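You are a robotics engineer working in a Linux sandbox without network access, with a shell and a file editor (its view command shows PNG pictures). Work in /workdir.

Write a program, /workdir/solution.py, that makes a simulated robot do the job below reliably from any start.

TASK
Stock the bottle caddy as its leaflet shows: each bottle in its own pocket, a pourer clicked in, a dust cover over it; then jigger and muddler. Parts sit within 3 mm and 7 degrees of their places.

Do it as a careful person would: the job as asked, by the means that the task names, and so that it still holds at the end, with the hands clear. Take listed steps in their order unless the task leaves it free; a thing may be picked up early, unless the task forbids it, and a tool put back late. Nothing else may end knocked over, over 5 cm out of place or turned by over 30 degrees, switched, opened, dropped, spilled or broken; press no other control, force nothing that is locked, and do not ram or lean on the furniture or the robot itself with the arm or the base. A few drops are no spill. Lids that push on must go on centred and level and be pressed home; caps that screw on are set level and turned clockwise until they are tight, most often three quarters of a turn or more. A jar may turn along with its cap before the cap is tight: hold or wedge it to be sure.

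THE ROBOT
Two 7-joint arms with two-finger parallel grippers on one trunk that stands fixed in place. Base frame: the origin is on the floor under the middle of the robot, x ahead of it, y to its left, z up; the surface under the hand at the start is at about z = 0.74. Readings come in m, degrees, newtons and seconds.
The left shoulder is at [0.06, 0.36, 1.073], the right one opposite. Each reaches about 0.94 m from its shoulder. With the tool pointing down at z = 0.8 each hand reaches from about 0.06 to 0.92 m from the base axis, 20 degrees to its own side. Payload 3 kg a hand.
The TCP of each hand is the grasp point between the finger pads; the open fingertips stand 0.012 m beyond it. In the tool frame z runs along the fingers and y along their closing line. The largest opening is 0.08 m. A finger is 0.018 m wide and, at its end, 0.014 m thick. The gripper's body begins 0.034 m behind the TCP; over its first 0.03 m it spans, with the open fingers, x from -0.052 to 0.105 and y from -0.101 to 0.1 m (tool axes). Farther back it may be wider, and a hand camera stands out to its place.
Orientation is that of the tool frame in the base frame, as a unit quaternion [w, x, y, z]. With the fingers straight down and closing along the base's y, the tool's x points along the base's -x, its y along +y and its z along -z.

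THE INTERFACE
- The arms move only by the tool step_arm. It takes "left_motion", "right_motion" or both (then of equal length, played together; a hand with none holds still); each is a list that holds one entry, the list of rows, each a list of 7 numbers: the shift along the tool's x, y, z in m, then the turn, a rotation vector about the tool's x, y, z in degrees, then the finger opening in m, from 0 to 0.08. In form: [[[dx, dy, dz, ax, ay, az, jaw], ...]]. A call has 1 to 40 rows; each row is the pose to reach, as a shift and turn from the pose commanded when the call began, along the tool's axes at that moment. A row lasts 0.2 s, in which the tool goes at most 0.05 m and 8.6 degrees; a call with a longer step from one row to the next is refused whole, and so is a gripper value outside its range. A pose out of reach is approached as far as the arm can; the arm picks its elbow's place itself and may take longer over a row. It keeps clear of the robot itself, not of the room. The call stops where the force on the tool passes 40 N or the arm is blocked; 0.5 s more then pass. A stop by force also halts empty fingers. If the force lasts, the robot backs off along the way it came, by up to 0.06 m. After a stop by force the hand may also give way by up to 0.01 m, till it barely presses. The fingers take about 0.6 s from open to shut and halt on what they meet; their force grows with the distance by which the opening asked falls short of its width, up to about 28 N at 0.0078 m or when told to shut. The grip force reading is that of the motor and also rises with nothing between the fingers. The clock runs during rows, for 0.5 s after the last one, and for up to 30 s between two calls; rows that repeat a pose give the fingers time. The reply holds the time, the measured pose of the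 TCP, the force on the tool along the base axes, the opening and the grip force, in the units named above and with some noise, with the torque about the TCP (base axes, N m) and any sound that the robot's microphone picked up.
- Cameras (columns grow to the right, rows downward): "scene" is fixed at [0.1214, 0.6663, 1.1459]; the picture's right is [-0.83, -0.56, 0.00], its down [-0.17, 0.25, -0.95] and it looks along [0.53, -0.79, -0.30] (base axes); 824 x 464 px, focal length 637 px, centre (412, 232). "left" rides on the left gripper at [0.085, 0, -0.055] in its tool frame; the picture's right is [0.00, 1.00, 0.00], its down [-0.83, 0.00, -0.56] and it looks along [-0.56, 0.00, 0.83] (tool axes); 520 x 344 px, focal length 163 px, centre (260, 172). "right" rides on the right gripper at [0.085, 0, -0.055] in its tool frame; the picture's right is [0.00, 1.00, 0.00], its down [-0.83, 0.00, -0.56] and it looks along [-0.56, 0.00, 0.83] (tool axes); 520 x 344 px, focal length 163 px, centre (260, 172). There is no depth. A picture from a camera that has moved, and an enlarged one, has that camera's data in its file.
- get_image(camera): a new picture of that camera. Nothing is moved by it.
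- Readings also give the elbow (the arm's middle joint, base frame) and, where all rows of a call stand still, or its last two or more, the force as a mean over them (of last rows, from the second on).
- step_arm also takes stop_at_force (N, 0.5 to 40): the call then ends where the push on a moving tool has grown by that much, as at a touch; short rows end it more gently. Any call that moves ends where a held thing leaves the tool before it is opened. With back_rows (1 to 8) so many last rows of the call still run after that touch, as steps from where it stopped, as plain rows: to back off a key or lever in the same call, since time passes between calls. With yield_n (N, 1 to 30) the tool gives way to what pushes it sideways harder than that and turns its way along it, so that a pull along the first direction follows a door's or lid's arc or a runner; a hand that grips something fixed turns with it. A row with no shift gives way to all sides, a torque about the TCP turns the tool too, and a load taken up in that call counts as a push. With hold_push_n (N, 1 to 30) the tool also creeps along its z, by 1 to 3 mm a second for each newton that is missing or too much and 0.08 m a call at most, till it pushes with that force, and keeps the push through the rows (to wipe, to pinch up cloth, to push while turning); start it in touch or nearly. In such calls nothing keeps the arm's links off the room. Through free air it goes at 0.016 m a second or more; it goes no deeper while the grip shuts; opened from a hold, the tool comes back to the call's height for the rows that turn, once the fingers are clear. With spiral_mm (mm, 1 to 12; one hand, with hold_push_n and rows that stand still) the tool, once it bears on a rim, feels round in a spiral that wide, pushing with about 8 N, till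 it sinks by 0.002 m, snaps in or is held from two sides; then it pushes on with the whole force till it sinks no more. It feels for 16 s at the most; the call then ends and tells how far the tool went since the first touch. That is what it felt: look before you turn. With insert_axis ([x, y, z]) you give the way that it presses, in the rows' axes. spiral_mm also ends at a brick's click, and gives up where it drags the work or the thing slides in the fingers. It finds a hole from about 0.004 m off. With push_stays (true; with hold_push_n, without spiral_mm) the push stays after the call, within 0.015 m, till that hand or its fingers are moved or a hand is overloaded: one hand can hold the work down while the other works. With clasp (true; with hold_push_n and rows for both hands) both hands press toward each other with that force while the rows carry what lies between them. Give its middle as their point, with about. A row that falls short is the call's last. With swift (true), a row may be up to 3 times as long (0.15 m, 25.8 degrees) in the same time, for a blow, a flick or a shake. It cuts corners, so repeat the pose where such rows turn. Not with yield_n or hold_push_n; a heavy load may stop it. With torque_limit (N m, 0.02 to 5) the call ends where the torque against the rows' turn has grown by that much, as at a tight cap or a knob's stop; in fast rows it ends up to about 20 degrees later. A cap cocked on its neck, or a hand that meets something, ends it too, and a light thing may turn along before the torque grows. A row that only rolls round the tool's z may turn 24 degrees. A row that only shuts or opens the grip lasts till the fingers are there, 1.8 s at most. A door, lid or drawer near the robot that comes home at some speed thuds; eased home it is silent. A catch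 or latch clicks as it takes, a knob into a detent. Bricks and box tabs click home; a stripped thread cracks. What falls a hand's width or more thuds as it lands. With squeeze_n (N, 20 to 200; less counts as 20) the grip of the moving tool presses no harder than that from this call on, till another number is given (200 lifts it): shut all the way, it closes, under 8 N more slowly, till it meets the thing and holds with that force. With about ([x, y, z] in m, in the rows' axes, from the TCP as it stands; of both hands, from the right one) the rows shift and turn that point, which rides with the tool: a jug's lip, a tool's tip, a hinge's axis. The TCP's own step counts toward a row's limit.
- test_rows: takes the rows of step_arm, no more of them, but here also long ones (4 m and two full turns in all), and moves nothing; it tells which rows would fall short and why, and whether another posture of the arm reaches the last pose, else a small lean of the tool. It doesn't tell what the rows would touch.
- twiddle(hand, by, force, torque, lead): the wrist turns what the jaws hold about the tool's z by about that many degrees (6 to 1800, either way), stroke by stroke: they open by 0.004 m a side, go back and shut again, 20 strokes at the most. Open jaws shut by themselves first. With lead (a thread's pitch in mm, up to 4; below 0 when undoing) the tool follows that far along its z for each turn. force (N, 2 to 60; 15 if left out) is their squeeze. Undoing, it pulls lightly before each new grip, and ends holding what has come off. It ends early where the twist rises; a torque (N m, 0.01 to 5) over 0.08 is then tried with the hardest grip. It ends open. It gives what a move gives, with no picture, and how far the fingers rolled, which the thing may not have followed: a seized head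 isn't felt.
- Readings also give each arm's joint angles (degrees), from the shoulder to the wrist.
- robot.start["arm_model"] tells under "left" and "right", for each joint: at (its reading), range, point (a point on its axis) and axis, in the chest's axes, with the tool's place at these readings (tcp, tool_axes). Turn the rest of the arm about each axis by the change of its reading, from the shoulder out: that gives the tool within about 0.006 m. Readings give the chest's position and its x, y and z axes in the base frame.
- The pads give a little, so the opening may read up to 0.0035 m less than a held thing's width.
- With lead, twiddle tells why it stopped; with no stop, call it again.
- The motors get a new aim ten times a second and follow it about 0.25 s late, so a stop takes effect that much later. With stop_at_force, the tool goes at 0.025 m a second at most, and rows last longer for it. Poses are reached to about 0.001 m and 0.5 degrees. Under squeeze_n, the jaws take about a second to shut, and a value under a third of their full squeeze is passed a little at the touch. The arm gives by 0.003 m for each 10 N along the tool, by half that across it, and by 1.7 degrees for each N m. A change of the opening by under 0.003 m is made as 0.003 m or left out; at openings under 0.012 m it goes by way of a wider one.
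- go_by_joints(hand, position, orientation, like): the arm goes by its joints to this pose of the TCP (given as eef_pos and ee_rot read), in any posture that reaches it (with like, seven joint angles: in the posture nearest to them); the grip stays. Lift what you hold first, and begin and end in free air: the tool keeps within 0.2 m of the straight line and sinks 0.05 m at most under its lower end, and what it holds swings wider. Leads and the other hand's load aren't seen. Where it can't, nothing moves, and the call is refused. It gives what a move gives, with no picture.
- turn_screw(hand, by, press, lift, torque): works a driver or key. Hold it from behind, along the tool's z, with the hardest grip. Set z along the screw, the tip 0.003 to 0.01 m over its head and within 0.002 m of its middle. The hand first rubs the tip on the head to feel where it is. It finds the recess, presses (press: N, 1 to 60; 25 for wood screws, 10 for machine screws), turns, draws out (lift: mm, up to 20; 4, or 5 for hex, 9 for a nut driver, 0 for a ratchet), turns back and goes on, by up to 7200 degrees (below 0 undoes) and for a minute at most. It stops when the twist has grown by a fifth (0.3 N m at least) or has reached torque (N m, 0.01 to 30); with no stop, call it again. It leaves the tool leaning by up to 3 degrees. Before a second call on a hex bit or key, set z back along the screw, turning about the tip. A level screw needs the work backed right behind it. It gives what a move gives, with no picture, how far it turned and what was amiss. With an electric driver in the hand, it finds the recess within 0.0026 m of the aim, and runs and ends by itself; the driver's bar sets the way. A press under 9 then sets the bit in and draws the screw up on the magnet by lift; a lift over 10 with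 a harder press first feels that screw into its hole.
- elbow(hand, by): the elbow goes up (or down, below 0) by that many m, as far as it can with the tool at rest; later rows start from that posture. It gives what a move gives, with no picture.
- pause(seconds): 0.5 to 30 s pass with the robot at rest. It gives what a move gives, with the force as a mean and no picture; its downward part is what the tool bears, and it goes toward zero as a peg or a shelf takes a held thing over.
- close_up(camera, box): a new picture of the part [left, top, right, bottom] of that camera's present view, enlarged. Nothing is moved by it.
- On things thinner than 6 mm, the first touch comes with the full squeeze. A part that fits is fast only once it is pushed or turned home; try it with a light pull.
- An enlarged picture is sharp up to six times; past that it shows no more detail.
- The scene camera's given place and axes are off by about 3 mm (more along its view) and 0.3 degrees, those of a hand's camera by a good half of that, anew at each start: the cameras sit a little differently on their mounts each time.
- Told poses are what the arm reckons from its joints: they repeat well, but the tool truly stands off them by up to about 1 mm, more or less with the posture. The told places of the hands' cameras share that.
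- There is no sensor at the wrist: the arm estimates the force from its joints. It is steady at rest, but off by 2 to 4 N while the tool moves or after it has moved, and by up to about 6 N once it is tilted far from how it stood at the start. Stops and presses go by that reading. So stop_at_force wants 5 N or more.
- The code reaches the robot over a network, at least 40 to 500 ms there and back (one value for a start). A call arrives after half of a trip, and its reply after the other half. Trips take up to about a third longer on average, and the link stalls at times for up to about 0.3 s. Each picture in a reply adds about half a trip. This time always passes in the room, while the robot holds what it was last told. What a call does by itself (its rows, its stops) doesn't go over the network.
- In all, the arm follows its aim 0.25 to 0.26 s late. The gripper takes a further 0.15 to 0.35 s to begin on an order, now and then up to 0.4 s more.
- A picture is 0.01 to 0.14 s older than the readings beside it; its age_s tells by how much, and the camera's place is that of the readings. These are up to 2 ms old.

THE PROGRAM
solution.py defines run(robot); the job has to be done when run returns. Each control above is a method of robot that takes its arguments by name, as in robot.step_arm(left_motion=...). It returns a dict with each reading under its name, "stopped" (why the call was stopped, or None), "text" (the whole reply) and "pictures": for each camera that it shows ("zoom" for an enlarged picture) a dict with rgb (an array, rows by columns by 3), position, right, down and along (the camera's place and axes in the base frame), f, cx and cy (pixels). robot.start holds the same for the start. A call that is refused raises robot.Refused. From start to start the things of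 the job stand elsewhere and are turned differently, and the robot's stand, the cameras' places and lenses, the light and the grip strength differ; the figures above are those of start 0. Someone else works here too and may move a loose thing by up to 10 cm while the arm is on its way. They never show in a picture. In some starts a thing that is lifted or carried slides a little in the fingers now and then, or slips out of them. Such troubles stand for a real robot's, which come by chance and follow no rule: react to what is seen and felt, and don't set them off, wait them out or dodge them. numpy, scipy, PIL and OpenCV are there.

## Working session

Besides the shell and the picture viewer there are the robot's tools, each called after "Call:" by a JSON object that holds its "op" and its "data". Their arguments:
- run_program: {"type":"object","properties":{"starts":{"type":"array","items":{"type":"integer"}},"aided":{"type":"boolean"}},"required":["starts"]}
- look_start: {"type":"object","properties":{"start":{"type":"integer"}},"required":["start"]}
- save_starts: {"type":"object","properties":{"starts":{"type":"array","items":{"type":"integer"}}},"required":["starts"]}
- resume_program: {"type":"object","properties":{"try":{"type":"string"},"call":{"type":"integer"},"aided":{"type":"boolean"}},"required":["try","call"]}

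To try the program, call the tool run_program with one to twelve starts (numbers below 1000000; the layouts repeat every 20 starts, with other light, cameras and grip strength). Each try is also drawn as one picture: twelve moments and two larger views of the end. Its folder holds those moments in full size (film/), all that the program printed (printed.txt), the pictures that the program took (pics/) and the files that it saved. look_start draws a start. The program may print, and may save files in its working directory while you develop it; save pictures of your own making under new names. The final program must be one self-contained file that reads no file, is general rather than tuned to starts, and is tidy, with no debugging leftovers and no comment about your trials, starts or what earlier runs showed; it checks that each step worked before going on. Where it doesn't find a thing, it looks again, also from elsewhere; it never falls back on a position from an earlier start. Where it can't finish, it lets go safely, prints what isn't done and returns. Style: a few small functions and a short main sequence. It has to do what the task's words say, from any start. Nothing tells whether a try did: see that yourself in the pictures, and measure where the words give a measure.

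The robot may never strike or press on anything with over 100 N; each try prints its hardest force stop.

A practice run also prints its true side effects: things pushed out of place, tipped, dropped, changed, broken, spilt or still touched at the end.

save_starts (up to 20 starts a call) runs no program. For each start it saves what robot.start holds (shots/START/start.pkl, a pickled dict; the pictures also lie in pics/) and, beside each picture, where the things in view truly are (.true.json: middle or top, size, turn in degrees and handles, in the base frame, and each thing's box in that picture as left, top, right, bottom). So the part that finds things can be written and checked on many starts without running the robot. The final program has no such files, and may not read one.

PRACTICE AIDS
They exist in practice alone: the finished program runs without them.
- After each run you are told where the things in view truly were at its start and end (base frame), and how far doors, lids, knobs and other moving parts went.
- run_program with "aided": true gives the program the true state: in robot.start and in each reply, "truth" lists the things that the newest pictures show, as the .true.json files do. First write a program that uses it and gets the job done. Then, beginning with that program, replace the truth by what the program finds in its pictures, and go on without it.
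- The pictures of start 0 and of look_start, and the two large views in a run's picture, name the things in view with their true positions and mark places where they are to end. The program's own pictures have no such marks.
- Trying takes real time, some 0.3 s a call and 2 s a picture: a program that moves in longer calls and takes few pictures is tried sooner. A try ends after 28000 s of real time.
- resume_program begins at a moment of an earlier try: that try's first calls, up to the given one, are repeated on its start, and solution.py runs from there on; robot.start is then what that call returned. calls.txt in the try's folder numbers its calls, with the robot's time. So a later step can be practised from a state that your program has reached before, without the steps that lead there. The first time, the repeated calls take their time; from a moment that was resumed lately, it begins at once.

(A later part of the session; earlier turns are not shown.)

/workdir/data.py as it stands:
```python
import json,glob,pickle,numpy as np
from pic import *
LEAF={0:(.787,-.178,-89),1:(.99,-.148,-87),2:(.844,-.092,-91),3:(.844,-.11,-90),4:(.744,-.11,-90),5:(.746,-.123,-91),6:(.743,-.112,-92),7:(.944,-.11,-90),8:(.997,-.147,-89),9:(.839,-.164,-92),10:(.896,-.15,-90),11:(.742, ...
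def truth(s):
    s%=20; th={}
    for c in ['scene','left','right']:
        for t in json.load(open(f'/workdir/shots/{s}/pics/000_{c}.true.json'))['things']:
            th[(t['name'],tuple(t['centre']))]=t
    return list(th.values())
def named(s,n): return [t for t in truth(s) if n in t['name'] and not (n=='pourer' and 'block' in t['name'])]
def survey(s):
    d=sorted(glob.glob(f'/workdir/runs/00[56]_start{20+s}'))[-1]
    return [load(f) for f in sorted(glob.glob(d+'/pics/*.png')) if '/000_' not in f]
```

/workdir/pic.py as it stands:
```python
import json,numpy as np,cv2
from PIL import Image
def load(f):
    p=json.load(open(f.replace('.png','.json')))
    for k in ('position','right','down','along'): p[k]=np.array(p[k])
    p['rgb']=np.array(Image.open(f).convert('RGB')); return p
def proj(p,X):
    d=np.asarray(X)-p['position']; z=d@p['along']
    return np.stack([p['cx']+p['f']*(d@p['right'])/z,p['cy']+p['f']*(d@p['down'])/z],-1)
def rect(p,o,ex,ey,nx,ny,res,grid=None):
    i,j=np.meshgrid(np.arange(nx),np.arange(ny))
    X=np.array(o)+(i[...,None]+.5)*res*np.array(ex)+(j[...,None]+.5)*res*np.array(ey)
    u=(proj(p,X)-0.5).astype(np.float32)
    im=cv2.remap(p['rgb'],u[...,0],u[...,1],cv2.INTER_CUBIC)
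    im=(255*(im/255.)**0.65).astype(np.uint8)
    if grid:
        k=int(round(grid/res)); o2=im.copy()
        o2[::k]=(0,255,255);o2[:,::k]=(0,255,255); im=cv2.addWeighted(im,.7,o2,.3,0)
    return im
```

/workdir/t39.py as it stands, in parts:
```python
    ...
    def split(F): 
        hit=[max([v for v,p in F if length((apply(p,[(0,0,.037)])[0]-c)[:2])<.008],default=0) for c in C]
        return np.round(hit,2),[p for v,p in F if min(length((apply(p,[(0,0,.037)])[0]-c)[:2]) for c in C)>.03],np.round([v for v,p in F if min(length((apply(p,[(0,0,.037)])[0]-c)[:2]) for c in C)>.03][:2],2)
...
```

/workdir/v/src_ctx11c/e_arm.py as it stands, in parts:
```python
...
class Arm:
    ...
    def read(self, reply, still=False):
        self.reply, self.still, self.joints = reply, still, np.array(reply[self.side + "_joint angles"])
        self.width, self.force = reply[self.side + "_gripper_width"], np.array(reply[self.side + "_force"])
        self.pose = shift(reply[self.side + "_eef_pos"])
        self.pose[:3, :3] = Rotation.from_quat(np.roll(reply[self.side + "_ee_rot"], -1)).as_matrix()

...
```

```bash
cd /workdir; sed -n '/^329/,/^333/p' v/s45.txt | cut -c1-220
```

```text
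329: ?po27/25/ ruR0 caR0 cuR0 baR15 (pouw25)R0 poR45,r0,r0* (pouw29)R15 poL45,r0,r0* poR30,r0,r0* poR30,r0,r0* coR0
     ! 564 step_arm heard: thud
     MOVED 564 dust cover [ 0.731 -0.314 0.765] by 222 tilt 92
     DROPPED 564 cover [ 0.687 -0.19 1.054] ?co3x/- ?co10x/- ?co8x/-6x/ coR0
     spot 0.07 e[3.1 -73.6 0.2] tilt0.2/0 coR0
     DROPPED 695 cover [ 0.514 -0.258 0.83 ]
     trouble 696 Lost('the cover did not come along') ?co6x/-9x/ coR0
     spot 0.10 e[1.4 -73.1 0.1] tilt0.4/0 coR15
     spot 0.11 e[2.0 -73.4 -0.2] tilt0.3/0 ?co38/22x/
     trouble 881 Lost('no way to take the cover') ?co42/27x/
     trouble 941 Lost('no way to take the cover') ?co43/28x/
     trouble 1000 Lost('no way to take the cover')
     EXC GAVE UP cover curacao ?co41/27x/ jiL15
     DROPPED 1077 jigger [ 0.436 -0.282 0.851]
     trouble 1078 Lost('the jigger did not come along') ?co42/28x/ ?co3x/- jiL0 muR0
     END calls 1205 clock 1988.4 real 2063 MB 563
335: ?po20/19/ ?po23/23/ caR0 cuR0 baR0 ruL0
     recaddy 0.13 e[0.9 0.5 -0.0] tilt0.0/0 poR15,r0,r0* (pouw29)R15 poR45,r0,r0* (pouw39++)R18
     DROPPED 391 pourer [ 0.519 -0.406 0.819]
     trouble 392 Lost('the pourer did not come along') ?po21/21/ (pouw39)R0 poL46,r0,r0* (mudw22)R0
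     MOVED 580 beech muddler [0.541 0.13 0.808] by 499 tilt 0 (pouw39++)R30
     ! 603 step_arm heard: thud
     MOVED 603 pourer [ 0.81 -0.348 0.755] by 142 tilt 81
     DROPPED 603 pourer [ 0.676 -0.349 1.078] ?po0x/- ?po3x/- ?po3x/- ?po7x/- ?po7x/- ?po25/25/
     trouble 743 Lost('no way to take the pourer') ?po26/26/
     trouble 798 Lost('no way to take the pourer') ?po26/26/
     trouble 851 Lost('no way to take the pourer')
     EXC GAVE UP pourer curacao ?po27/27/ ?po9x/9x/- coR0
     DROPPED 931 cover [0.349 0.014 0.821]
     trouble 932 Lost('the cover did not come along') ?co4x/40/ ?po26/26/ ?po4x/- coL0 coR30
     DROPPED 1064 cover [ 0.59 -0.09 1.053]
     lower 30.7 F [ 2. -1. 3.] stop
     load 0.13 e[1.4 0.7 72.3] tilt0.3/0 slid [-11.9 0.2 20.9] [-0. 0. 0.]
     lower 6.8 F [-1. -2. 6.] stop
     load 0.12 e[12.1 -10.2 74.1] tilt27.3/0 slid [ 2.4 -0. 3.9] [ 0. -27.1 0. ]
     trouble 1077 Trouble('the cover hangs askew') ?co1x/- ?po27/27/ ?co44/10x/ ?po2x/- coR45
     lower 61.8 F [-2. 2. 5.] stop coR30
     lower 61.0 F [ 0. -2. 4.] stop coR30
     lower 60.9 F [-1. -2. 2.] stop (jigw42)L0
     DROPPED 1286 jigger [ 0.413 -0.079 0.86 ] ?po26/27/ (jigw42)R0
     MOVED 1366 brass jigger [0.584 0.212 0.777] by 338 tilt 0 coL0
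     lower 61.6 F [ 3. -2. 5.] stop coL30
     lower 60.5 F [ 1. -1. 3.] stop coL30
     lower 59.2 F [0. 0. 3.] stop coR45
     lower 62.1 F [-3. -1. 4.] stop coL15
     recaddy 0.07 e[1.4 0.2 0.0] tilt0.0/0
     lower 61.8 F [ 3. -1. 2.] stop coL0
     lower 63.4 F [2. 1. 1.] stop coL15
     lower 60.9 F [ 2. -1. 3.] stop coL15
     recaddy 0.07 e[1.5 0.1 0.0] tilt0.0/0
     lower 62.7 F [3. 0. 2.] stop coL0
     lower 61.2 F [ 4. -1. 3.] stop coL30
     recaddy 0.14 e[1.0 0.6 0.0] tilt0.0/0
     lower 64.0 F [2. 1. 3.] stop coL15
     recaddy 0.07 e[1.4 0.0 0.0] tilt0.0/0
     lower 61.8 F [ 2. -0. 3.] stop
     trouble 1820 Trouble('the way to the cover does not come free') ?po27/27/ ?po2x/- coL15
     lower 58.7 F [ 2. -2. 0.] stop coL15
     lower 60.5 F [ 3. -1. 2.] stop coR45
     lower 61.6 F [-2. -2. 3.] stop coL30
     lower 59.4 F [2. 0. 3.] stop coL30
     lower 61.2 F [ 1. -1. 1.] stop coL0
     lower 61.9 F [ 2. -1. 3.] stop coR45
     lower 61.9 F [-2. 1. 6.] stop coL0
     lower 62.2 F [ 4. -0. 1.] stop coL0
     lower 63.4 F [ 3. -1. 3.] stop coL15
     recaddy 0.07 e[1.5 0.1 -0.0] tilt0.0/0
     lower 61.7 F [ 4. -1. 2.] stop coL30
     lower 60.0 F [ 2. -2. 2.] stop coL30
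     lower 58.8 F [ 2. -0. 3.] stop
     trouble 2380 Trouble('the way to the cover does not come free') ?po26/26/ ?po3x/- coL15
     recaddy 0.07 e[1.5 0.1 0.0] tilt0.0/0
     lower 63.6 F [ 3. 0. -0.] stop coL15
     lower 60.7 F [ 4. -2. 3.] stop coL0
     lower 62.5 F [ 4. -0. 2.] stop coL15
     recaddy 0.07 e[1.3 -0.1 0.0] tilt0.0/0
     lower 61.7 F [ 1. -1. 3.] stop coL15
     recaddy 0.07 e[1.3 -0.3 0.0] tilt0.0/0
     lower 62.6 F [2. 0. 2.] stop coL0
     lower 61.8 F [4. 0. 2.] stop coL30
     load 0.37 e[1.1 0.7 3.4] tilt0.0/180 slid [ 2.2 -0.1 0. ] [-0. -0. 0.]
     recaddy 0.13 e[1.2 0.3 0.0] tilt0.0/0
     lower 64.2 F [2. 0. 2.] stop coL15
     lower 61.2 F [ 4. -1. 2.] stop coL15
     lower 60.5 F [4. 2. 1.] stop coL30
     lower 60.7 F [4. 0. 2.] stop coR45
     lower 62.0 F [-1. 0. 5.] stop coL15
     recaddy 0.07 e[1.6 0.1 -0.0] tilt0.0/0
     lower 61.1 F [ 3. -2. 2.] stop
     trouble 2933 Trouble('the way to the cover does not come free') ?po25/25/ ?po7x/- coR45
     lower 61.3 F [ 1. -1. 2.] stop coL0
     lower 61.1 F [3. 0. 2.] stop coL30
     lower 57.6 F [ 4. -0. 3.] stop coL0
     lower 61.2 F [5. 0. 2.] stop coL30
     lower 60.6 F [3. 0. 4.] stop coL15
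     recaddy 0.07 e[1.6 0.1 0.0] tilt0.0/0
     lower 61.5 F [ 3. -1. 1.] stop coL0
     lower 62.8 F [ 4. -2. 4.] stop coL30
     lower 59.8 F [ 3. -0. 3.] stop coR45
     lower 61.9 F [-3. -0. 5.] stop coL30
     lower 58.7 F [ 2. -1. 2.] stop coL15
     recaddy 0.07 e[1.5 0.0 -0.0] tilt0.0/0
     lower 62.9 F [ 4. -2. 0.] stop coL15
     lower 59.5 F [ 2. -2. 2.] stop
     trouble 3474 Trouble('the way to the cover does not come free') ?po26/26/ ?po3x/- coR45
     lower 61.6 F [-2. -0. 5.] stop coL0
     lower 61.6 F [ 4. -1. 1.] stop coL30
     recaddy 0.13 e[1.2 0.1 -0.0] tilt0.0/0
     lower 64.4 F [ 4. -1. 2.] stop coL15
     recaddy 0.07 e[1.0 -0.3 -0.0] tilt0.0/0
     lower 60.2 F [ 4. -0. 2.] stop coL0
     lower 62.6 F [ 3. -2. 2.] stop coL0
     lower 61.8 F [4. 0. 2.] stop coL30
     lower 57.9 F [ 4. -0. 1.] stop coL15
     lower 60.4 F [ 5. -0. 2.] stop coL15
     lower 60.5 F [5. 1. 3.] stop coL30
     lower 59.8 F [ 2. -1. 1.] stop (covw32)R45 coL30
     lower 59.4 F [ 6. -0. 2.] stop
     trouble 4017 Trouble('the way to the cover does not come free')
     EXC GAVE UP cover cacao ?co3x/- ?po27/27/ coR45 (mudw22)R0
     MOVED 4130 beech muddler [0.581 0.091 0.808] by 56 tilt 0 (covw32)R0 coR45
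     lower 2.6 F [ 2. -2. 8.]
     MOVED 4188 dust cover [ 0.591 -0.237 0.946] by 74 tilt 180 jiR15 muL0
     END calls 4248 clock 8716.0 real 9094 MB 558
333: caR0
```

```bash
cd /workdir; cat dev.py; cat t54.py; cat t46.py; head -30 epi.py
```

```text
import glob,sys,time
for f in sorted(glob.glob('/workdir/src/[a-y]_*.py')): exec(compile(open(f).read(),f,'exec'))
from data import truth,named,survey,LEAF
from pic import load
from sheet import sheet
np.set_printoptions(precision=4,suppress=True,linewidth=200)
def overlay(view,items,scale=1,crop=None,gamma=.7):
    im=(255*(view.rgb/255.)**gamma).astype(np.uint8)
    im=cv2.resize(im,None,fx=scale,fy=scale,interpolation=cv2.INTER_CUBIC)
    allp=[]
    for shape,pose in items:
        _,px,n,w=[a[0] for a in view.outline(shape,pose[None])]
        for p,nn,ww in zip(px,n,w):
            if ww>0:
                t=nn[::-1]*(1,-1)*min(ww*.2,2)
                a,b=((p-t)*scale-.5)*16,((p+t)*scale-.5)*16
                cv2.line(im,tuple(a.astype(int)),tuple(b.astype(int)),(0,255,0),1,cv2.LINE_AA,4); allp.append(p*scale)
    if crop:
        if not allp: return np.zeros((crop,crop,3),np.uint8)
        allp=np.array(allp); c=(allp.min(0)+allp.max(0))/2
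        im=cv2.getRectSubPix(im,(crop,crop),tuple(map(float,c)))
    return im
KIND={'white rum bottle':'rum','cacao liqueur bottle':'cacao','banana liqueur bottle':'banana','blue curacao bottle':'curacao','dust cover':'cover','brass jigger':'jigger','beech muddler':'muddler','bottle caddy':'caddy','pourer drying block':'block','pourer':'pourer','caddy leaflet':'leaflet'}
def true_things(s):
    out=[]
    for t in truth(s):
        k=KIND.get(t['name'])
        if not k: continue
        c=np.array(t['centre'])
        if k in('caddy','block'): P=shift(c[0],c[1],TABLE)@turn(Z,t['yaw']+90)
        elif k=='pourer' or k=='leaflet': P=shift(c)
        else: P=shift(c[0],c[1],TABLE+(.01 if k=='muddler' else 0))
        out.append((k,P))
    return out
def views_of(s):
    cams={'L':Camera(),'R':Camera()}
    return [View(p,cams[h]) for p,h in zip(survey(s),'LRRRLLR')]
import pickle
def load_views(d,cams=None,own=False):
    cams=cams or {'left':Camera(),'right':Camera()}; out=[]
    with open(d+'/views.pkl','rb') as f:
        while True:
            try: r=pickle.load(f)
            except EOFError: break
            T=r['told'].copy(); T[:3,3]=apply(r['eef'],[(.085,0,-.055)])[0]
            cam=cams[r['side']]
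            if own: cam=Camera(); cam.mount=r['mount']; cam.grey=r.get('grey')
            v=View(dict(rgb=cv2.imdecode(r['png'],1),f=r['f'],cx=r['centre'][0],cy=r['centre'][1],right=T[:3,0],down=T[:3,1],along=T[:3,2],position=T[:3,3]),cam)
            v.r=r; v.tag=r['tag']; v.side=r['side']; out.append(v)
    return out
def lying_at(x,y,z,yaw): return shift(x,y,z)@turn(Z,yaw)@turn(Y,90)
class FakeRobot:
    def __init__(self,s): self.start=pickle.load(open(f'/workdir/shots/{s%20}/start.pkl','rb'))
def load_run(d):
    s=int(d.split('start')[-1]); b=Bench(FakeRobot(s))
    th,mounts=pickle.load(open(d+'/bench.pkl','rb'))
    b.things=[Thing(k,P) for k,P in th]
    V=[]
    with open(d+'/views.pkl','rb') as f:
        while True:
            try: r=pickle.load(f)
            except EOFError: break
            V.append(mkview(r,{a.side:a.camera for a in b.arms}[r['side']]))
    for a in b.arms: a.camera.mount=mounts[a.side]
    return s,b,V
def mkview(r,cam=None):
    T=r['told']
    if cam is None: cam=Camera(); cam.mount=r['mount']
    v=View(dict(rgb=cv2.imdecode(r['png'],1),f=r['f'],cx=r['centre'][0],cy=r['centre'][1],right=T[:3,0],down=T[:3,1],along=T[:3,2],position=T[:3,3]),cam)
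    v.r=r; v.tag=r['tag']; v.side=r['side']; return v
def records(d):
    out=[]
    with open(d+'/views.pkl','rb') as f:
        while True:
            try: out.append(pickle.load(f))
            except EOFError: return out
def last(s): return sorted(glob.glob(f'/workdir/runs/*_start{s}'))[-1]
def tile(ims,cols,w=400,name='a'):
    ims=[cv2.resize(i,(w,int(w*i.shape[0]/i.shape[1])),interpolation=cv2.INTER_AREA) for i in ims]
    ims+=[np.zeros_like(ims[0])]*(-len(ims)%cols)
    cv2.imwrite(f'/workdir/v/{name}.png',np.vstack([np.hstack(ims[i:i+cols]) for i in range(0,len(ims),cols)])[...,::-1])
"""t54.py start n : rebuild the bench from the truth at call n, lying things fitted from the views"""
import sys,time; __name__='x'; exec(open('epi.py').read())
def bench_at(s,n):
    R=[r for r in records(last(s)) if r['n']<=n]; b=Bench(FakeRobot(s))
    b.things=[Thing(k,P) for k,P in pickle.load(open(f'v/things{s%20}.pkl','rb')) if k in('table','leaflet','other leaflet','caddy','block')]
    T=[]
    for r in R[::-1][:60]:
        for t in r['truth']:
            k=KIND.get(t['name'])
            if k in STOCK and t['centre'][2]>.7 and sum(o['name']==t['name'] for o in T)<STOCK[k] and not any(o['name']==t['name'] and length(np.subtract(o['centre'],t['centre']))<.02 for o in T): T.append(t)
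    V=[mkview(r) for r in R[-40:]]
    for t in T:
        k=KIND[t['name']]; th=Thing('spout' if k=='pourer' and t['centre'][2]>.9 else k,pose_of(t)); th.stocked=t['centre'][2]>.83; th.t=t; b.things.append(th)
        if 30<t.get('tilt',0)<150:
            L=lying(k,5); L=shift(np.array(t['centre'])-apply(L[0],[SHAPES[k].cloud()[:,2].max()/2*Z])[0])@L
            val,th.pose=search(th.shape,L,V)[0]; print('lying',k,round(val,2),th.middle().round(3),th.pose[:3,2].round(2))
    b.arms[0].set_berth(max(b.corner[1]+.17,-.5)); return b,R
def show(W): return [(round(w.cost,1),w.arm.side[0],round(w.grasp[2,3]*1000),round(angle(w.grasp[:3,2],-Z)),[x.kind for x in w.blockers]) for w in W]
if len(sys.argv)>2:
  for s,n in zip(sys.argv[1::2],sys.argv[2::2]):
    b,R=bench_at(int(s),int(n)); print(s,'front',b.one('table').pose[:2,3].round(2),'caddy',b.one('caddy').pose[:2,3].round(2))
    for c in [t for t in b.loose() if not t.stands()]:
        W=any_picks(b,c); print(c.kind,len(W),show(W[:14]))
        P=list(itertools.islice(free_places(b,c),8)); print(np.round(P,2)[:,:2].tolist())
        for p in P[:8]:
            w=plan(b,W,shift(p)) if W else None; print('  ',p[:2].round(2),w and show([w]),end='')
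        print()
"""t46 start x y z [max] : crops of recorded views round a point"""
exec(open('dev.py').read())
R=records(last(int(sys.argv[1]))); c=np.array([float(x) for x in sys.argv[2:5]]); ims=[]
lo,hi=(int(x) for x in sys.argv[5:7])
for i,r in enumerate(R):
    if not lo<=r['n']<=hi: continue
    v=mkview(r); px,ins=v.project(c[None])
    if not ins[0]: continue
    s=v.f/length(c-v.pose[:3,3])*.075
    if s<25: continue
    im=cv2.getRectSubPix(v.rgb,(int(2*s),int(2*s)),tuple(map(float,px[0]))); im=cv2.resize(im,(240,240),interpolation=cv2.INTER_CUBIC)
    cv2.putText(im,'%d n%d %s'%(i,r['n'],r['side'][0]),(3,14),0,.5,(255,0,255),1); cv2.circle(im,(120,120),3,(0,255,0),1); ims.append(im)
print(len(ims)); tile(ims[:24],6,240)
"""survey episodes with truth: python3 epi.py -> v/epi/*.pkl"""
exec(open('/workdir/dev.py').read())
import os
def pose_of(t):
    k=KIND[t['name']]; c=np.array(t['centre']); tilt=t.get('tilt',0)
    if k in('caddy','block'): return shift(c[0],c[1],TABLE)@turn(Z,t['yaw']+90)
    h={'pourer':.037}.get(k,SHAPES[k].cloud()[:,2].max()/2)
    return shift(c)@turn(Z,t['yaw'])@turn(Y,tilt)@shift(0,0,-h)
def merged(R):
    out=[]
    for r in R[::-1]:
        for t in r['truth']:
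            if t['name'] in KIND and t['name']!='caddy leaflet' and not any(o['name']==t['name'] and length(np.subtract(o['centre'],t['centre']))<.02 for o in out): out.append(t)
    return out
def episode(f):
    s,R,T=pickle.load(open(f,'rb')); b=Bench(FakeRobot(s))
    b.things=[Thing(k,P) for k,P in pickle.load(open(f'v/things{s%20}.pkl','rb')) if k in('table','leaflet','other leaflet')]
    for t in T:
        k=KIND[t['name']]; b.things.append(Thing('spout' if k=='pourer' and t['centre'][2]>.85 else k,pose_of(t)))
    mounts={r['side']:r['mount'] for r in R}
    V=[mkview({**r,'mount':mounts[r['side']]}) for r in R]
    for v in V: v.camera.cast=v.r['cast']
    return s,b,V,T
if __name__=='__main__':
    os.makedirs('v/epi',exist_ok=True)
    for d in sorted(glob.glob('runs/02[1238]_start*')+glob.glob('runs/029_start*')):
        if not os.path.exists(d+'/views.pkl'): continue
        R=records(d); s=int(d.split('start')[-1]); k=0
        cast={}; cy=pickle.load(open(f'v/things{s%20}.pkl','rb')); cy=dict(cy)['caddy'][:2,3]
        for r in R[:2]:
```

```bash
cd /workdir; python3 - <<'E'
import re
s=open('v/s45.txt').read()
for p in re.split(r'(?m)^(?=\d\d\d:)',s):
    if p[:3] in('330','341'): print(p.replace('\n     ',' | '))
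E
```

```text
330: ?po16/21/ ?po17/16/ baR0 ruR0 cuR15 caR0 | load 0.30 e[1.0 1.6 0.6] tilt0.1/0 slid [-0.2 0.3 5.7] [ 0. -0. -0.] poR15 | MOVED 223 pourer [ 0.579 -0.222 0.753] by 55 tilt 90 | DROPPED 223 pourer [ 0.609 -0.358 0.821] poL31 | spot 0.22 e[4.1 -0.0 -1.6] tilt106.0/90 yaw-1/89 | DROPPED 286 pourer [ 0.591 -0.237 0.803] | trouble 287 Lost('the pourer did not come along') ?po14/22/ poL15,r0,r0* (pouw25)R0 poL45,r0,r0* (pouw39)R0 poL15,r0,r0* (pouw9+)R15 SLIP6 | MOVED 633 pourer [ 0.791 -0.569 0.75 ] by 89 tilt 107 ?po1x/- ?po- ?po- ?po4x/- ?po4x/- ?po- ?po3x/- ?po4x/- ?po6x/- ?po- ?po7x/- ?po3x/- ?po1x/- ?po2x/- ?po7x/- ?po3x/- ?po5x/- ?po4x/- ?po4x/- ?po7x/- ?po4x/- ?po3x/8x/- ?po4x/4x/- ?po3x/- ?po3x/- ?po3x/- ?po10x/- | trouble 1079 Missing('no pourer is to be seen') | EXC GAVE UP pourer curacao coR0 | ! 1143 step_arm heard: thud | MOVED 1143 dust cover [0.568 0.094 0.756] by 186 tilt 90 | DROPPED 1143 cover [ 0.644 -0.089 1.023] ?co2x/- ?co8x/- ?co5x/30/ coR0 | ! 1232 step_arm heard: thud | DROPPED 1232 cover [ 0.729 -0.048 1.044] | lower 38.1 F [ 1. -0. 2.] stop | load 0.09 e[4.0 5.5 78.9] tilt0.4/0 slid [-5.8 -0. 24.4] [-0. 0. 0.] | lower 13.6 F [ 1. -1. 2.] stop | load 0.12 e[0.9 0.6 78.8] tilt0.3/0 slid [-0.2 -0.1 -0. ] [-0. 0. -0.] | lower 13.6 F [ 0. -2. 6.] stop | load 0.11 e[-0.6 1.6 78.5] tilt0.3/0 slid [-1.2 -0.1 0.8] [-0. -0. -0.] | lower 12.8 F [2. 0. 2.] stop | load 0.14 e[1.3 0.0 78.1] tilt0.1/0 slid [ 0.1 -0. 0.1] [-0. 0. -0.] | lower 12.7 F [ 1. -1. 1.] stop | load 0.12 e[1.5 -1.5 78.2] tilt0.3/0 slid [-0.2 -0.1 -0.1] [ 0. 0. -0.] | lower 12.9 F [ 1. -1. 3.] stop | trouble 1308 Lost('the cover is gone') coR15 | lower 61.6 F [2. 2. 2.] stop coR0 | lower 61.1 F [2. 0. 3.] stop coR0 | lower 61.3 F [ 0. -1. 1.] stop (jigw42)L0 | ! 1493 step_arm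 heard: thud | MOVED 1493 brass jigger [0.651 0.13 0.777] by 79 tilt 0 | DROPPED 1493 jigger [0.652 0.13 1.001] (jigw42)L0 | MOVED 1553 brass jigger [0.733 0.142 0.777] by 83 tilt 0 coL45 | lower 60.7 F [ 2. -2. 0.] stop coL45 SLIP7 | trouble 1610 Lost('the cover did not come along') | trouble 1654 Lost('no way to take the cover') | trouble 1699 Lost('no way to take the cover') | EXC GAVE UP cover rum ?co5x/- ?co4x/47/7x/ coL45 | spot 0.07 e[0.5 -72.1 0.4] tilt0.4/0 | trouble 1808 Lost('no way to take the cover') | spot 0.07 e[1.0 -72.2 -0.1] tilt0.3/0 | trouble 1861 Lost('no way to take the cover') | spot 0.07 e[0.8 -72.1 0.2] tilt0.4/0 | trouble 1916 Lost('no way to take the cover') | EXC GAVE UP cover banana | spot 0.13 e[0.6 -147.3 0.1] tilt0.2/0 jiL15 muR0 | END calls 2028 clock 3505.7 real 4056 MB 597

341: baR15 cuR0 caR15 ruL45 poR15 | DROPPED 210 pourer [ 0.669 -0.509 0.822] ?po23/23/ poR30 | MOVED 287 pourer [ 0.782 -0.235 0.769] by 113 tilt 90 | DROPPED 287 pourer [ 0.808 -0.186 1.001] ?po1x/- ?po23/23/ ?po23/23/ (pouw39)R39 | spot 0.09 e[-1.2 4.0 -1.0] tilt90.0/90 yaw60/158 (pouw39++)R18 poL31 | REFUSED 428 go_by_joints it found no way there; nothing moved (array([ 9., 45., 6., 65., 28., 67., 91.]), array([ 57., 56., -44., 75., -22., 9., 66.])) | trouble 428 Refused('it found no way there; nothing moved') ?po23/23/ ?po27/27/ poL30,l30,r45,r30* (pouw39)R40 | spot 0.14 e[-0.1 0.9 0.7] tilt90.0/90 yaw68/157 poR45 | MOVED 635 pourer [0.66 0.149 0.753] by 66 tilt 90 | spot 0.13 e[43.6 -49.5 0.5] tilt90.0/90 yaw-90/45 poL30,r15,r45,r15,r30* (mudw22)R30 | ! 779 step_arm heard: thud | MOVED 779 beech muddler [0.753 0.062 0.752] by 511 tilt 91 | DROPPED 779 muddler [0.83 0.021 1.145] ?mu7x/13x/- ?po23/23/ ?mu19/39/ (pouw25++)R15 poR30,r0,r0* (pouw30++)R26 | trouble 968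 Lost('the fingers did not get hold of the pourer') ?po3x/33/ ?mu41/41/ (pouw39)R23 | trouble 1054 Lost('the fingers did not get hold of the pourer') | MOVED 1099 caddy leaflet [ 0.99 -0.131 0.873] by 17 tilt 0 ?po7x/26/ ?mu42/42/ (pouw39)R40 | trouble 1142 Lost('the fingers did not get hold of the pourer') ?po2x/8x/- ?mu42/42/ ?po28/20/ | trouble 1224 Lost('no way to take the pourer') ?po27/27/ | trouble 1283 Lost('no way to take the pourer') | EXC GAVE UP pourer curacao ?po28/17/ ?mu41/41/ ?po5x/8x/- ?po3x/5x/- coR30 | DROPPED 1385 cover [ 0.628 -0.413 0.841] ?po28/28/ ?mu40/40/ ?po5x/- ?po3x/- ?po3x/- ?po- coR30 | MOVED 1497 dust cover [ 0.654 -0.063 0.77 ] by 9 tilt 0 | MOVED 1497 dust cover [ 0.667 -0.006 0.757] by 56 tilt 88 | DROPPED 1497 cover [ 0.824 -0.08 1.044] | ! 1498 step_arm heard: thud | MOVED 1498 dust cover [0.584 0.138 0.155] by 625 tilt 138 | ! 1499 pause heard: thud | MOVED 1499 dust cover [1.046 0.078 0.016] by 486 tilt 90 ?co2x/- ?po27/16/ ?mu42/42/ ?po4x/- ?po2x/- ?co9x/- ?co21x/ coR30 coR15 (covw32)L45 | MOVED 1682 dust cover [0.792 0.162 0.77 ] by 210 tilt 0 (covw32)L0 | MOVED 1706 dust cover [0.632 0.163 0.77 ] by 160 tilt 0 coR15 (covw32)R21 | spot 0.17 e[-126.1 -27.1 -191.0] tilt90.0/0 | MOVED 1751 bottle caddy [ 0.809 -0.158 0.765] by 17 tilt 0 | trouble 1752 Lost('the fingers did not get hold of the cover') ?co12x/- ?po27/28/ ?po5x/- ?po6x/- ?po8x/11x/-7x/ ?po10x/- ?po6x/- ?po9x/- ?po8x/- ?po1x/1x/- ?po4x/5x/- ?po- ?po3x/- ?po4x/7x/- ?po4x/- ?po2x/- ?po4x/13x/- ?po8x/4x/- ?po3x/8x/- ?po3x/- ?po5x/- ?co13x/- ?po4x/- ?po6x/- ?co8x/- ?po2x/- ?po7x/- ?po3x/- ?po3x/- ?po6x/- ?po5x/7x/- ?po4x/- ?po7x/- ?po7x/- ?po10x/- ?po9x/7x/- ?po3x/- ?po2x/- ?po6x/- ?po1x/- ?po6x/- | trouble 2323 Missing('no cover is to be seen') | EXC GAVE UP cover curacao ?po28/27/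 ?po7x/- ?po9x/- ?po6x/- ?po4x/- jiR15 | MOVED 2433 brass jigger [ 0.763 -0.379 0.769] by 161 tilt 71 | DROPPED 2433 jigger [ 0.752 -0.326 0.885] ?ji2x/- ?po28/17/ ?ji7x/15x/- ?po4x/- ?ji4x/- ?po3x/- ?ji5x/13/- ?po4x/- ?ji18/14x/ (jigw42)R0 | spot 0.11 e[1.9 4.1 1.7] tilt90.0/71 ?ji5x/- ?po7x/- ?po3x/5x/- ?ji15/16/- ?ji10x/16/- | trouble 2613 Lost('the jigger is gone') ?po28/17/ ?ji8x/16/- ?po7x/- ?po5x/- ?ji7x/14/- ?po3x/- ?ji12x/10x/-7x/ ?po6x/- ?ji14x/15/- ?ji10x/12/- ?ji4x/- ?po1x/1x/- ?po- ?ji10x/- ?po4x/5x/- ?ji5x/10x/- ?ji4x/- ?po5x/- ?ji5x/9x/- ?po4x/- ?ji14x/16/- ?po2x/6x/- ?ji8x/- ?po6x/- ?ji4x/- ?po5x/- ?po2x/- ?ji6x/- ?ji5x/- ?po3x/- ?ji8x/12x/- ?ji5x/14x/- ?ji5x/13x/- ?po6x/- ?ji7x/14x/- ?po6x/- ?po4x/4x/- ?po2x/- ?ji4x/12x/- ?po6x/9x/- ?po8x/- ?ji7x/13x/- ?po5x/- ?ji6x/10x/- ?po4x/- ?ji6x/- ?po6x/- ?po5x/- ?ji6x/- ?po12x/6x/- ?ji9x/- ?po9x/- ?po9x/- ?ji3x/- ?po5x/- | trouble 3286 Missing('no jigger is to be seen') | EXC GAVE UP jigger jigger ?po27/17/ ?mu42/42/ ?po4x/- ?po5x/- (mudw18)L30 | MOVED 3395 beech muddler [0.792 0.121 0.808] by 90 tilt 0 muR30 | ! 3417 step_arm heard: thud | DROPPED 3417 muddler [ 0.784 -0.194 1.168] ?po27/27/ ?po3x/- ?po3x/- ?po4x/- ?po4x/- muR30 | END calls 3535 clock 6603.0 real 6701 MB 595
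```

```bash
cd /workdir; grep -n "" runs/045_start330/log.txt | sed -n '/#159/,/trouble 1808/p' | cut -c1-170 | head -60
```

```text
436:#1596 t2706 STOCK cover [0.597 0.099] left cost2.2 w32 tilt45
437:    spot 0.49 e[0.2 -0.8 0.7] tilt90.0/89
438:  MOVED 1609 dust cover [0.569 0.09  0.756] by 2 tilt 89
439:    closed 31.3/32
440:  ! 1610 step_arm stopped in row 7 (left hand): the held thing left the tool; the commanded pose is now the measured one
441:trouble 1610 Lost('the cover did not come along')
442:  see caddy 0.2 [ 0.693 -0.161] MB 597
443:  see leaflet 0.32 [ 0.802 -0.151] MB 597
444:  see other leaflet 0.43 [0.8   0.555] MB 597
445:  see block 0.34 [ 0.686 -0.42 ] MB 597
446:    again 0.02 cover e[41.2 13.2 0.7] tilt90.0/90
447:  see cover 0.16 MB 597
448:trouble 1654 Lost('no way to take the cover')
449:  see caddy 0.2 [ 0.693 -0.16 ] MB 597
450:  see leaflet 0.33 [ 0.802 -0.151] MB 597
451:  see other leaflet 0.4 [0.801 0.557] MB 597
452:  see block 0.32 [ 0.686 -0.42 ] MB 597
453:trouble 1699 Lost('no way to take the cover')
454:EXC GAVE UP cover rum
455:  see caddy 0.21 [ 0.693 -0.16 ] MB 597
456:  see leaflet 0.31 [ 0.801 -0.151] MB 597
457:  see other leaflet 0.42 [0.802 0.557] MB 597
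458:  see block 0.32 [ 0.686 -0.42 ] MB 597
459:  see cover 0.06 MB 597
460:  inspect 1742 cover [ 0.804 -0.182  0.786]
461:  see cover 0.0 MB 597
462:    spot 0.05 e[85.0 -135.7 -159.6] tilt0.0/0
463:  refuted cover
464:  see cover 0.07 MB 597
465:  inspect 1752 cover [0.545 0.081 0.77 ]
466:  see cover 0.42 MB 597
467:    spot 0.04 e[15.8 -5.6 13.7] tilt0.0/90
468:    spot 0.47 e[0.1 0.5 1.2] tilt90.0/90
469:  see cover MB 597
470:  see cover MB 597
471:    spot 0.07 e[2.2 -73.6 0.3] tilt0.2/0
472:#1767 t2992 STOCK cover [0.499 0.069] left cost2.6 w32 tilt45
473:    spot 0.46 e[-0.1 0.5 1.0] tilt90.0/90
474:    closed 31.3/32
475:    draw in [111.   0.  40.]
476:    load 0.43 e[-0.6 -0.2 -0.9] tilt0.1/1 slid [-0.1  0.2  0.4] [-0.  0.  0.]
477:    recaddy 0.23 e[0.1 0.2 0.0] tilt0.0/0
478:    spot 0.50 e[-1.1 0.4 0.4] tilt0.2/0
479:    spot 0.07 e[0.5 -72.1 0.4] tilt0.4/0
480:trouble 1808 Lost('no way to take the cover')
```

View /workdir/runs/045_start330/film.png

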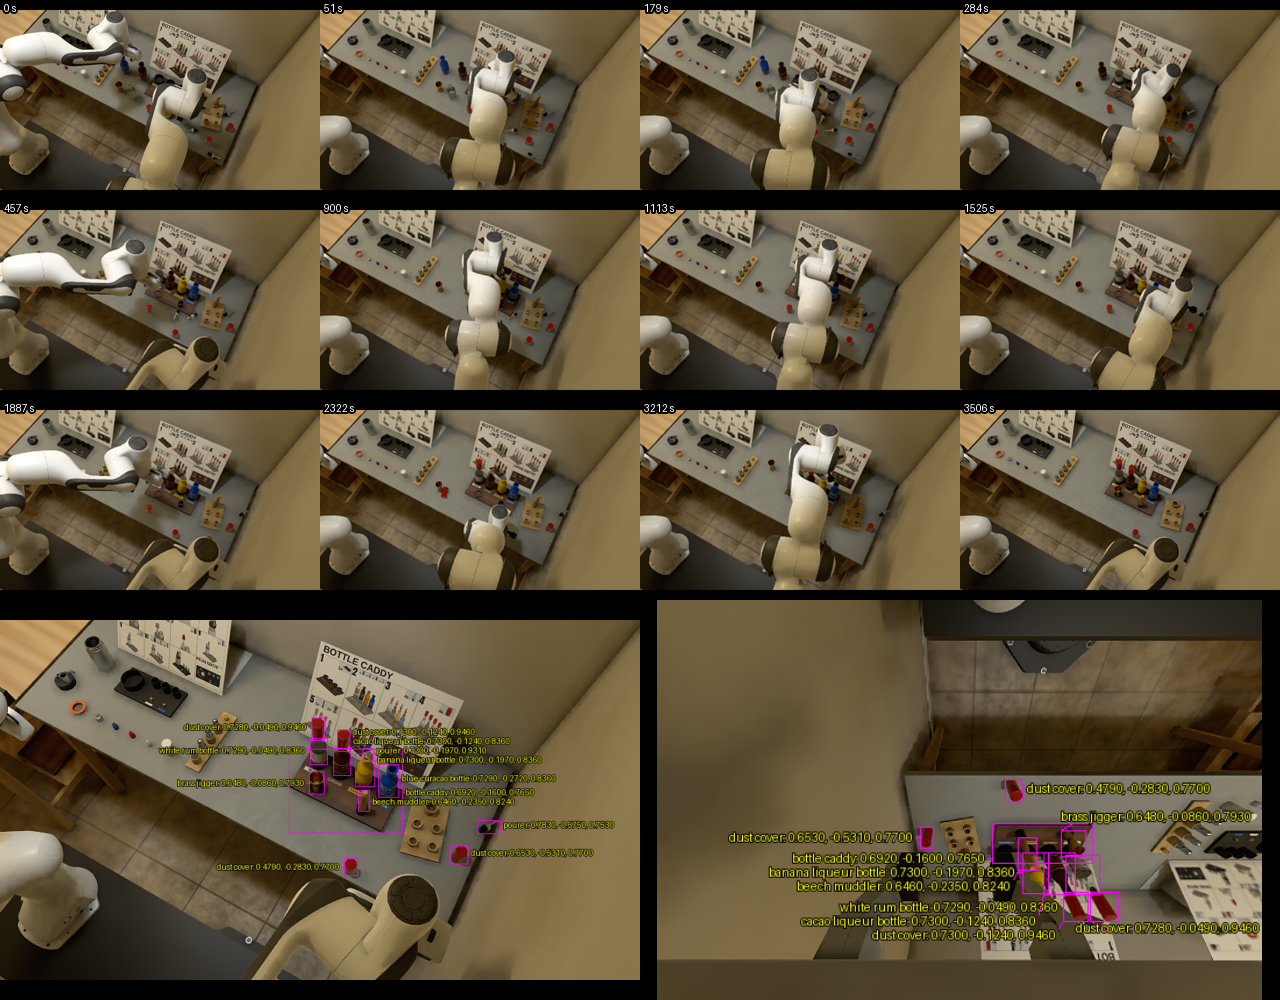

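```bash
cd /workdir; grep -nE "cover" runs/045_start330/log.txt | grep -vE "see cover MB" | cut -c1-150 | head -70; head -16 runs/045_start330/log.txt
```

```text
7:  see cover 0.48 0.46 0.39 0.38 MB 352
319:#1124 t1886 STOCK cover [ 0.539 -0.089] right cost1.3 w32 tilt0
324:  MOVED 1143 dust cover [0.568 0.094 0.756] by 186 tilt 90
325:DROPPED 1143 cover [ 0.644 -0.089  1.023]
326:  MOVED 1144 dust cover [0.566 0.096 0.756] by 3 tilt 90
332:    again 0.00 cover e[-26.6 -184.4 13.7] tilt0.0/90
333:  see cover 0.09 MB 597
334:  inspect 1187 cover [ 0.539 -0.088  0.77 ]
335:  see cover 0.0 MB 597
337:  refuted cover
338:  see cover 0.09 MB 597
339:  inspect 1194 cover [ 0.48  -0.307  0.77 ]
340:  see cover 0.05 MB 597
342:  refuted cover
343:  see cover 0.07 MB 597
344:  inspect 1201 cover [0.553 0.091 0.77 ]
345:  see cover 0.27 MB 597
348:#1207 t2013 STOCK cover [ 0.53  -0.459] right cost1.3 w32 tilt0
355:DROPPED 1232 cover [ 0.729 -0.048  1.044]
373:  see cover 0.03 MB 597
374:  see cover 0.03 MB 597
375:  see cover 0.04 MB 597
376:  see cover 0.04 MB 597
377:trouble 1308 Lost('the cover is gone')
382:  see cover 0.19 MB 597
383:#1353 t2221 STOCK cover [ 0.653 -0.53 ] right cost1.7 w32 tilt15
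391:#1392 t2302 STOCK cover [ 0.479 -0.283] right cost3.2 w32 tilt0
399:#1434 t2381 STOCK cover [ 0.479 -0.299] right cost3.4 w32 tilt0
410:  MOVED 1489 dust cover [0.567 0.091 0.756] by 3 tilt 90
428:#1558 t2626 STOCK cover [0.539 0.083] left cost2.8 w32 tilt45
436:#1596 t2706 STOCK cover [0.597 0.099] left cost2.2 w32 tilt45
438:  MOVED 1609 dust cover [0.569 0.09  0.756] by 2 tilt 89
441:trouble 1610 Lost('the cover did not come along')
446:    again 0.02 cover e[41.2 13.2 0.7] tilt90.0/90
447:  see cover 0.16 MB 597
448:trouble 1654 Lost('no way to take the cover')
453:trouble 1699 Lost('no way to take the cover')
454:EXC GAVE UP cover rum
459:  see cover 0.06 MB 597
460:  inspect 1742 cover [ 0.804 -0.182  0.786]
461:  see cover 0.0 MB 597
463:  refuted cover
464:  see cover 0.07 MB 597
465:  inspect 1752 cover [0.545 0.081 0.77 ]
466:  see cover 0.42 MB 597
472:#1767 t2992 STOCK cover [0.499 0.069] left cost2.6 w32 tilt45
480:trouble 1808 Lost('no way to take the cover')
490:trouble 1861 Lost('no way to take the cover')
500:trouble 1916 Lost('no way to take the cover')
501:EXC GAVE UP cover banana
  see caddy 0.21 [ 0.693 -0.161] MB 182
  see leaflet 0.32 [ 0.802 -0.152] MB 182
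  see other leaflet 0.41 [0.8   0.555] MB 182
  see table 0.4 [ 0.45  -0.595] MB 182
  see table 0.42 [ 0.452 -0.578] MB 311
  see block 0.34 [ 0.686 -0.42 ] MB 352
  see cover 0.48 0.46 0.39 0.38 MB 352
  see banana 0.37 MB 352
  see curacao 0.31 MB 352
  see cacao 0.36 MB 352
  see jigger 0.3 MB 352
  see muddler 0.33 MB 352
  see pourer 0.18 0.18 0.14 0.12 MB 571
  see rum 0.27 MB 571
  inspect 81 pourer [ 0.584 -0.277  0.75 ]
  see pourer 0.09 MB 571
```

```bash
cd /workdir; python3 t46.py 330 0.785 -0.574 0.752 634 1080; grep -nE "inspect|MOVED" runs/045_start330/log.txt | sed -n '1,50p' | awk '{$1=$1};1' | cut -c1-70 | paste - - - | cut -c1-220
```

```text
15
15: inspect 81 pourer [ 0.584 -0.277 0.75 ]	19: inspect 91 pourer [ 0.732 -0.499 0.751]	55: MOVED 223 pourer [ 0.579 -0.222 0.753] by 55 tilt 90
57: MOVED 224 pourer [ 0.579 -0.238 0.753] by 16 tilt 90	78: inspect 332 pourer [ 0.583 -0.237 0.751]	142: MOVED 633 pourer [ 0.791 -0.569 0.75 ] by 89 tilt 107
144: MOVED 634 pourer [ 0.783 -0.575 0.753] by 10 tilt 90	151: inspect 681 pourer [ 0.738 -0.498 0.753]	156: inspect 693 pourer [ 0.786 -0.571 0.753]
159: inspect 693 pourer [ 0.735 -0.566 0.751]	162: inspect 693 pourer [ 0.978 -0.508 0.753]	167: inspect 703 pourer [ 0.669 -0.253 0.767]
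172: inspect 735 pourer [ 0.785 -0.573 0.753]	175: inspect 735 pourer [ 0.609 -0.398 0.761]	180: inspect 743 pourer [ 0.723 -0.439 0.762]
185: inspect 750 pourer [ 0.66 -0.393 0.761]	190: inspect 774 pourer [ 0.787 -0.568 0.753]	196: inspect 789 pourer [ 0.632 -0.207 0.767]
201: inspect 795 pourer [ 0.657 -0.206 0.767]	206: inspect 802 pourer [ 0.616 -0.222 0.751]	211: inspect 808 pourer [ 0.627 -0.25 0.767]
216: inspect 832 pourer [ 0.803 -0.201 0.769]	221: inspect 840 pourer [ 0.764 -0.315 0.769]	228: inspect 862 pourer [ 0.647 -0.386 0.761]
233: inspect 869 pourer [ 0.607 -0.396 0.763]	238: inspect 875 pourer [ 0.651 -0.486 0.762]	244: inspect 899 pourer [ 0.626 -0.217 0.767]
249: inspect 906 pourer [ 0.65 -0.213 0.767]	254: inspect 913 pourer [ 0.651 -0.265 0.768]	260: inspect 920 pourer [ 0.669 -0.241 0.766]
266: inspect 941 pourer [ 0.665 -0.244 0.767]	274: inspect 960 pourer [ 0.617 -0.234 0.769]	282: inspect 982 pourer [ 0.683 -0.027 0.767]
290: inspect 1009 pourer [0.803 0.009 0.769]	324: MOVED 1143 dust cover [0.568 0.094 0.756] by 186 tilt 90	326: MOVED 1144 dust cover [0.566 0.096 0.756] by 3 tilt 90
334: inspect 1187 cover [ 0.539 -0.088 0.77 ]	339: inspect 1194 cover [ 0.48 -0.307 0.77 ]	344: inspect 1201 cover [0.553 0.091 0.77 ]
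410: MOVED 1489 dust cover [0.567 0.091 0.756] by 3 tilt 90	413: MOVED 1493 brass jigger [0.651 0.13 0.777] by 79 tilt 0	426: MOVED 1553 brass jigger [0.733 0.142 0.777] by 83 tilt 0
438: MOVED 1609 dust cover [0.569 0.09 0.756] by 2 tilt 89	460: inspect 1742 cover [ 0.804 -0.182 0.786]	465: inspect 1752 cover [0.545 0.081 0.77 ]
```

View /workdir/v/a.png

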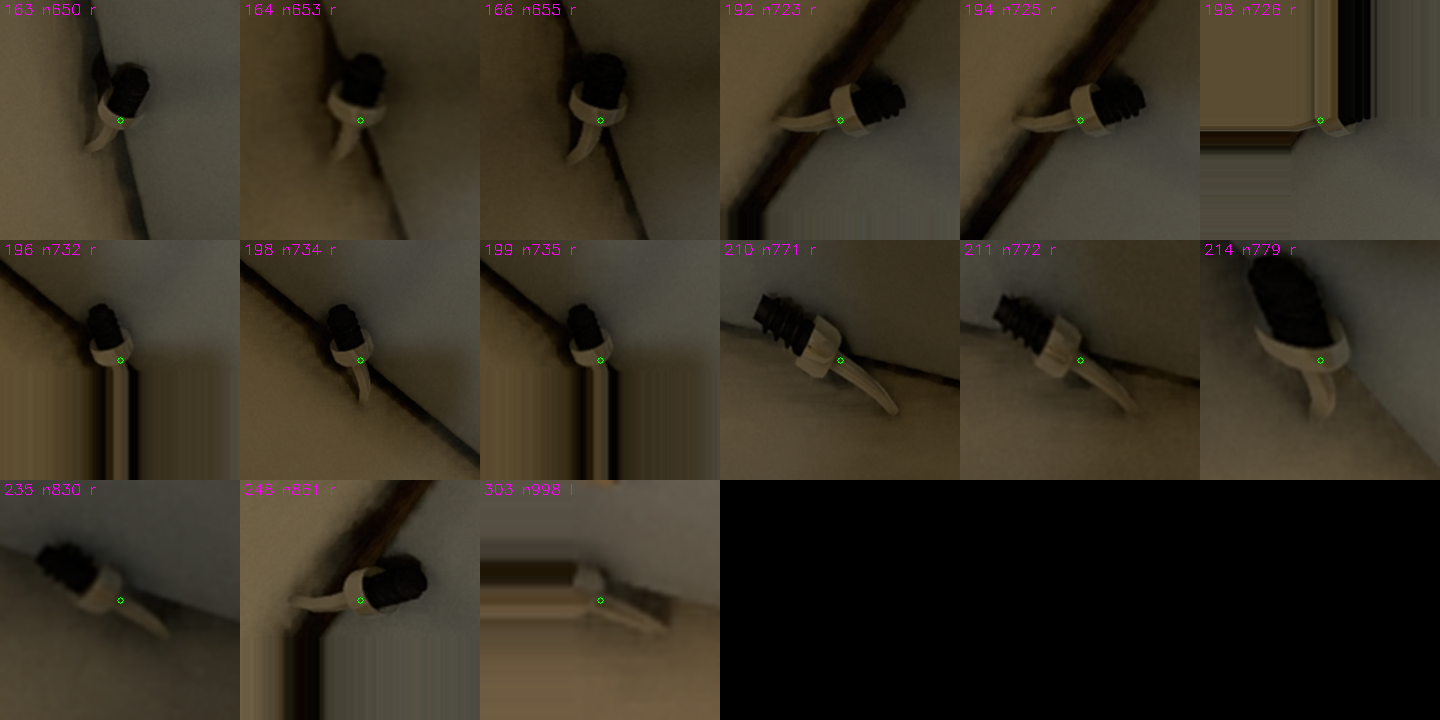

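```bash
cd /workdir; grep -n "" runs/045_start341/log.txt | sed -n '/#95[0-9] /,/trouble 1224/p' | grep -vE " see (caddy|other|block|pourer|muddler)" | cut -c1-170 | head -70; for s in 181 261 281 301 241 221 201 161 141 121; do ls -d runs/*_start$s 2>/dev/null; done
```

```text
227:#952 t1806 SHIFT>0.66,0.14 pourer [ 0.907 -0.427] right cost25.2 w30++ tilt26
228:    spot 0.26 e[-1.4 -0.6 1.3] tilt90.1/90 yaw-158/-158
229:  MOVED 966 pourer [ 0.94  -0.412  0.755] by 4 tilt 79
230:    closed 0.0/30
231:  MOVED 967 pourer [ 0.935 -0.369  0.753] by 43 tilt 90
232:  MOVED 968 pourer [ 0.937 -0.378  0.753] by 9 tilt 90
233:trouble 968 Lost('the fingers did not get hold of the pourer')
235:  see leaflet 0.22 [ 0.894 -0.155] MB 587
238:    again -0.00 pourer e[3.6 -34.6 0.3] tilt90.1/90 yaw-158/-79
240:  inspect 1017 pourer [ 0.941 -0.413  0.753]
242:    spot 0.03 e[3.9 -25.1 -1.8] tilt106.0/90 yaw-166/-79
243:    spot 0.33 e[-0.9 -0.5 0.4] tilt90.0/90 yaw-169/-79
244:    again 0.14 muddler e[-1.0 -0.8 -0.6] tilt90.0/91
246:  inspect 1027 muddler [0.752 0.061 0.751]
248:    spot 0.41 e[-0.9 -0.8 -0.8] tilt90.0/91
249:    spot 0.41 e[-1.0 -0.6 -0.5] tilt90.0/91
250:#1038 t1944 SHIFT>0.59,0.07 pourer [ 0.9   -0.386] right cost21.5 w39 tilt23
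251:    spot 0.25 e[-1.0 -0.6 1.3] tilt90.1/90 yaw-169/-79
252:    closed 0.0/39
253:  MOVED 1053 pourer [ 0.951 -0.379  0.753] by 14 tilt 90
254:  MOVED 1054 pourer [ 0.945 -0.375  0.753] by 7 tilt 90
255:trouble 1054 Lost('the fingers did not get hold of the pourer')
257:  see leaflet 0.24 [ 0.897 -0.136] MB 587
259:  MOVED 1099 caddy leaflet [ 0.99  -0.131  0.873] by 17 tilt 0
261:    again 0.00 pourer e[-8.0 -4.6 1.3] tilt90.1/90 yaw-169/146
263:  inspect 1105 pourer [ 0.936 -0.379  0.754]
265:    spot 0.07 e[-1.8 -7.8 -0.8] tilt105.9/90 yaw-150/146
266:    spot 0.26 e[0.0 -0.8 -0.3] tilt90.0/90 yaw56/146
267:    again 0.13 muddler e[-0.9 -0.8 -0.8] tilt90.0/91
269:  inspect 1115 muddler [0.752 0.061 0.751]
271:    spot 0.42 e[-0.7 -0.8 -1.0] tilt90.0/91
272:    spot 0.42 e[-0.7 -0.6 -0.5] tilt90.0/91
273:#1125 t2090 SHIFT>0.63,0.12 pourer [ 0.923 -0.405] right cost19.8 w39 tilt40
274:    spot 0.33 e[-0.4 -0.3 0.2] tilt90.0/90 yaw-125/146
275:  MOVED 1140 pourer [ 0.98  -0.398  0.753] by 35 tilt 90
276:    closed 0.0/39
277:trouble 1142 Lost('the fingers did not get hold of the pourer')
278:  MOVED 1143 pourer [ 0.981 -0.396  0.753] by 2 tilt 90
280:  see leaflet 0.21 [ 0.895 -0.137] MB 587
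283:    again -0.01 pourer e[-37.4 21.7 0.2] tilt90.0/90 yaw-125/56
285:  inspect 1192 pourer [ 0.944 -0.374  0.753]
287:    spot 0.02 e[-33.3 12.2 0.1] tilt90.0/90 yaw47/56
288:    spot 0.08 e[-42.3 28.5 -0.1] tilt89.9/90 yaw144/56
289:  refuted pourer
290:    again 0.12 muddler e[-0.7 -0.8 -1.0] tilt90.0/91
292:  inspect 1203 muddler [0.752 0.061 0.751]
294:    spot 0.42 e[-0.7 -0.6 -1.0] tilt90.0/91
295:    spot 0.42 e[-0.7 -0.5 -0.5] tilt90.0/91
297:  inspect 1214 pourer [ 0.978 -0.402  0.752]
299:    spot 0.28 e[-0.3 -0.6 0.1] tilt90.0/90 yaw146/56
300:    spot 0.20 e[-2.9 1.7 -2.4] tilt106.0/90 yaw147/56
301:trouble 1224 Lost('no way to take the pourer')
runs/029_start181
runs/036_start261
runs/041_start301
runs/031_start221
runs/028_start161
runs/027_start141
```

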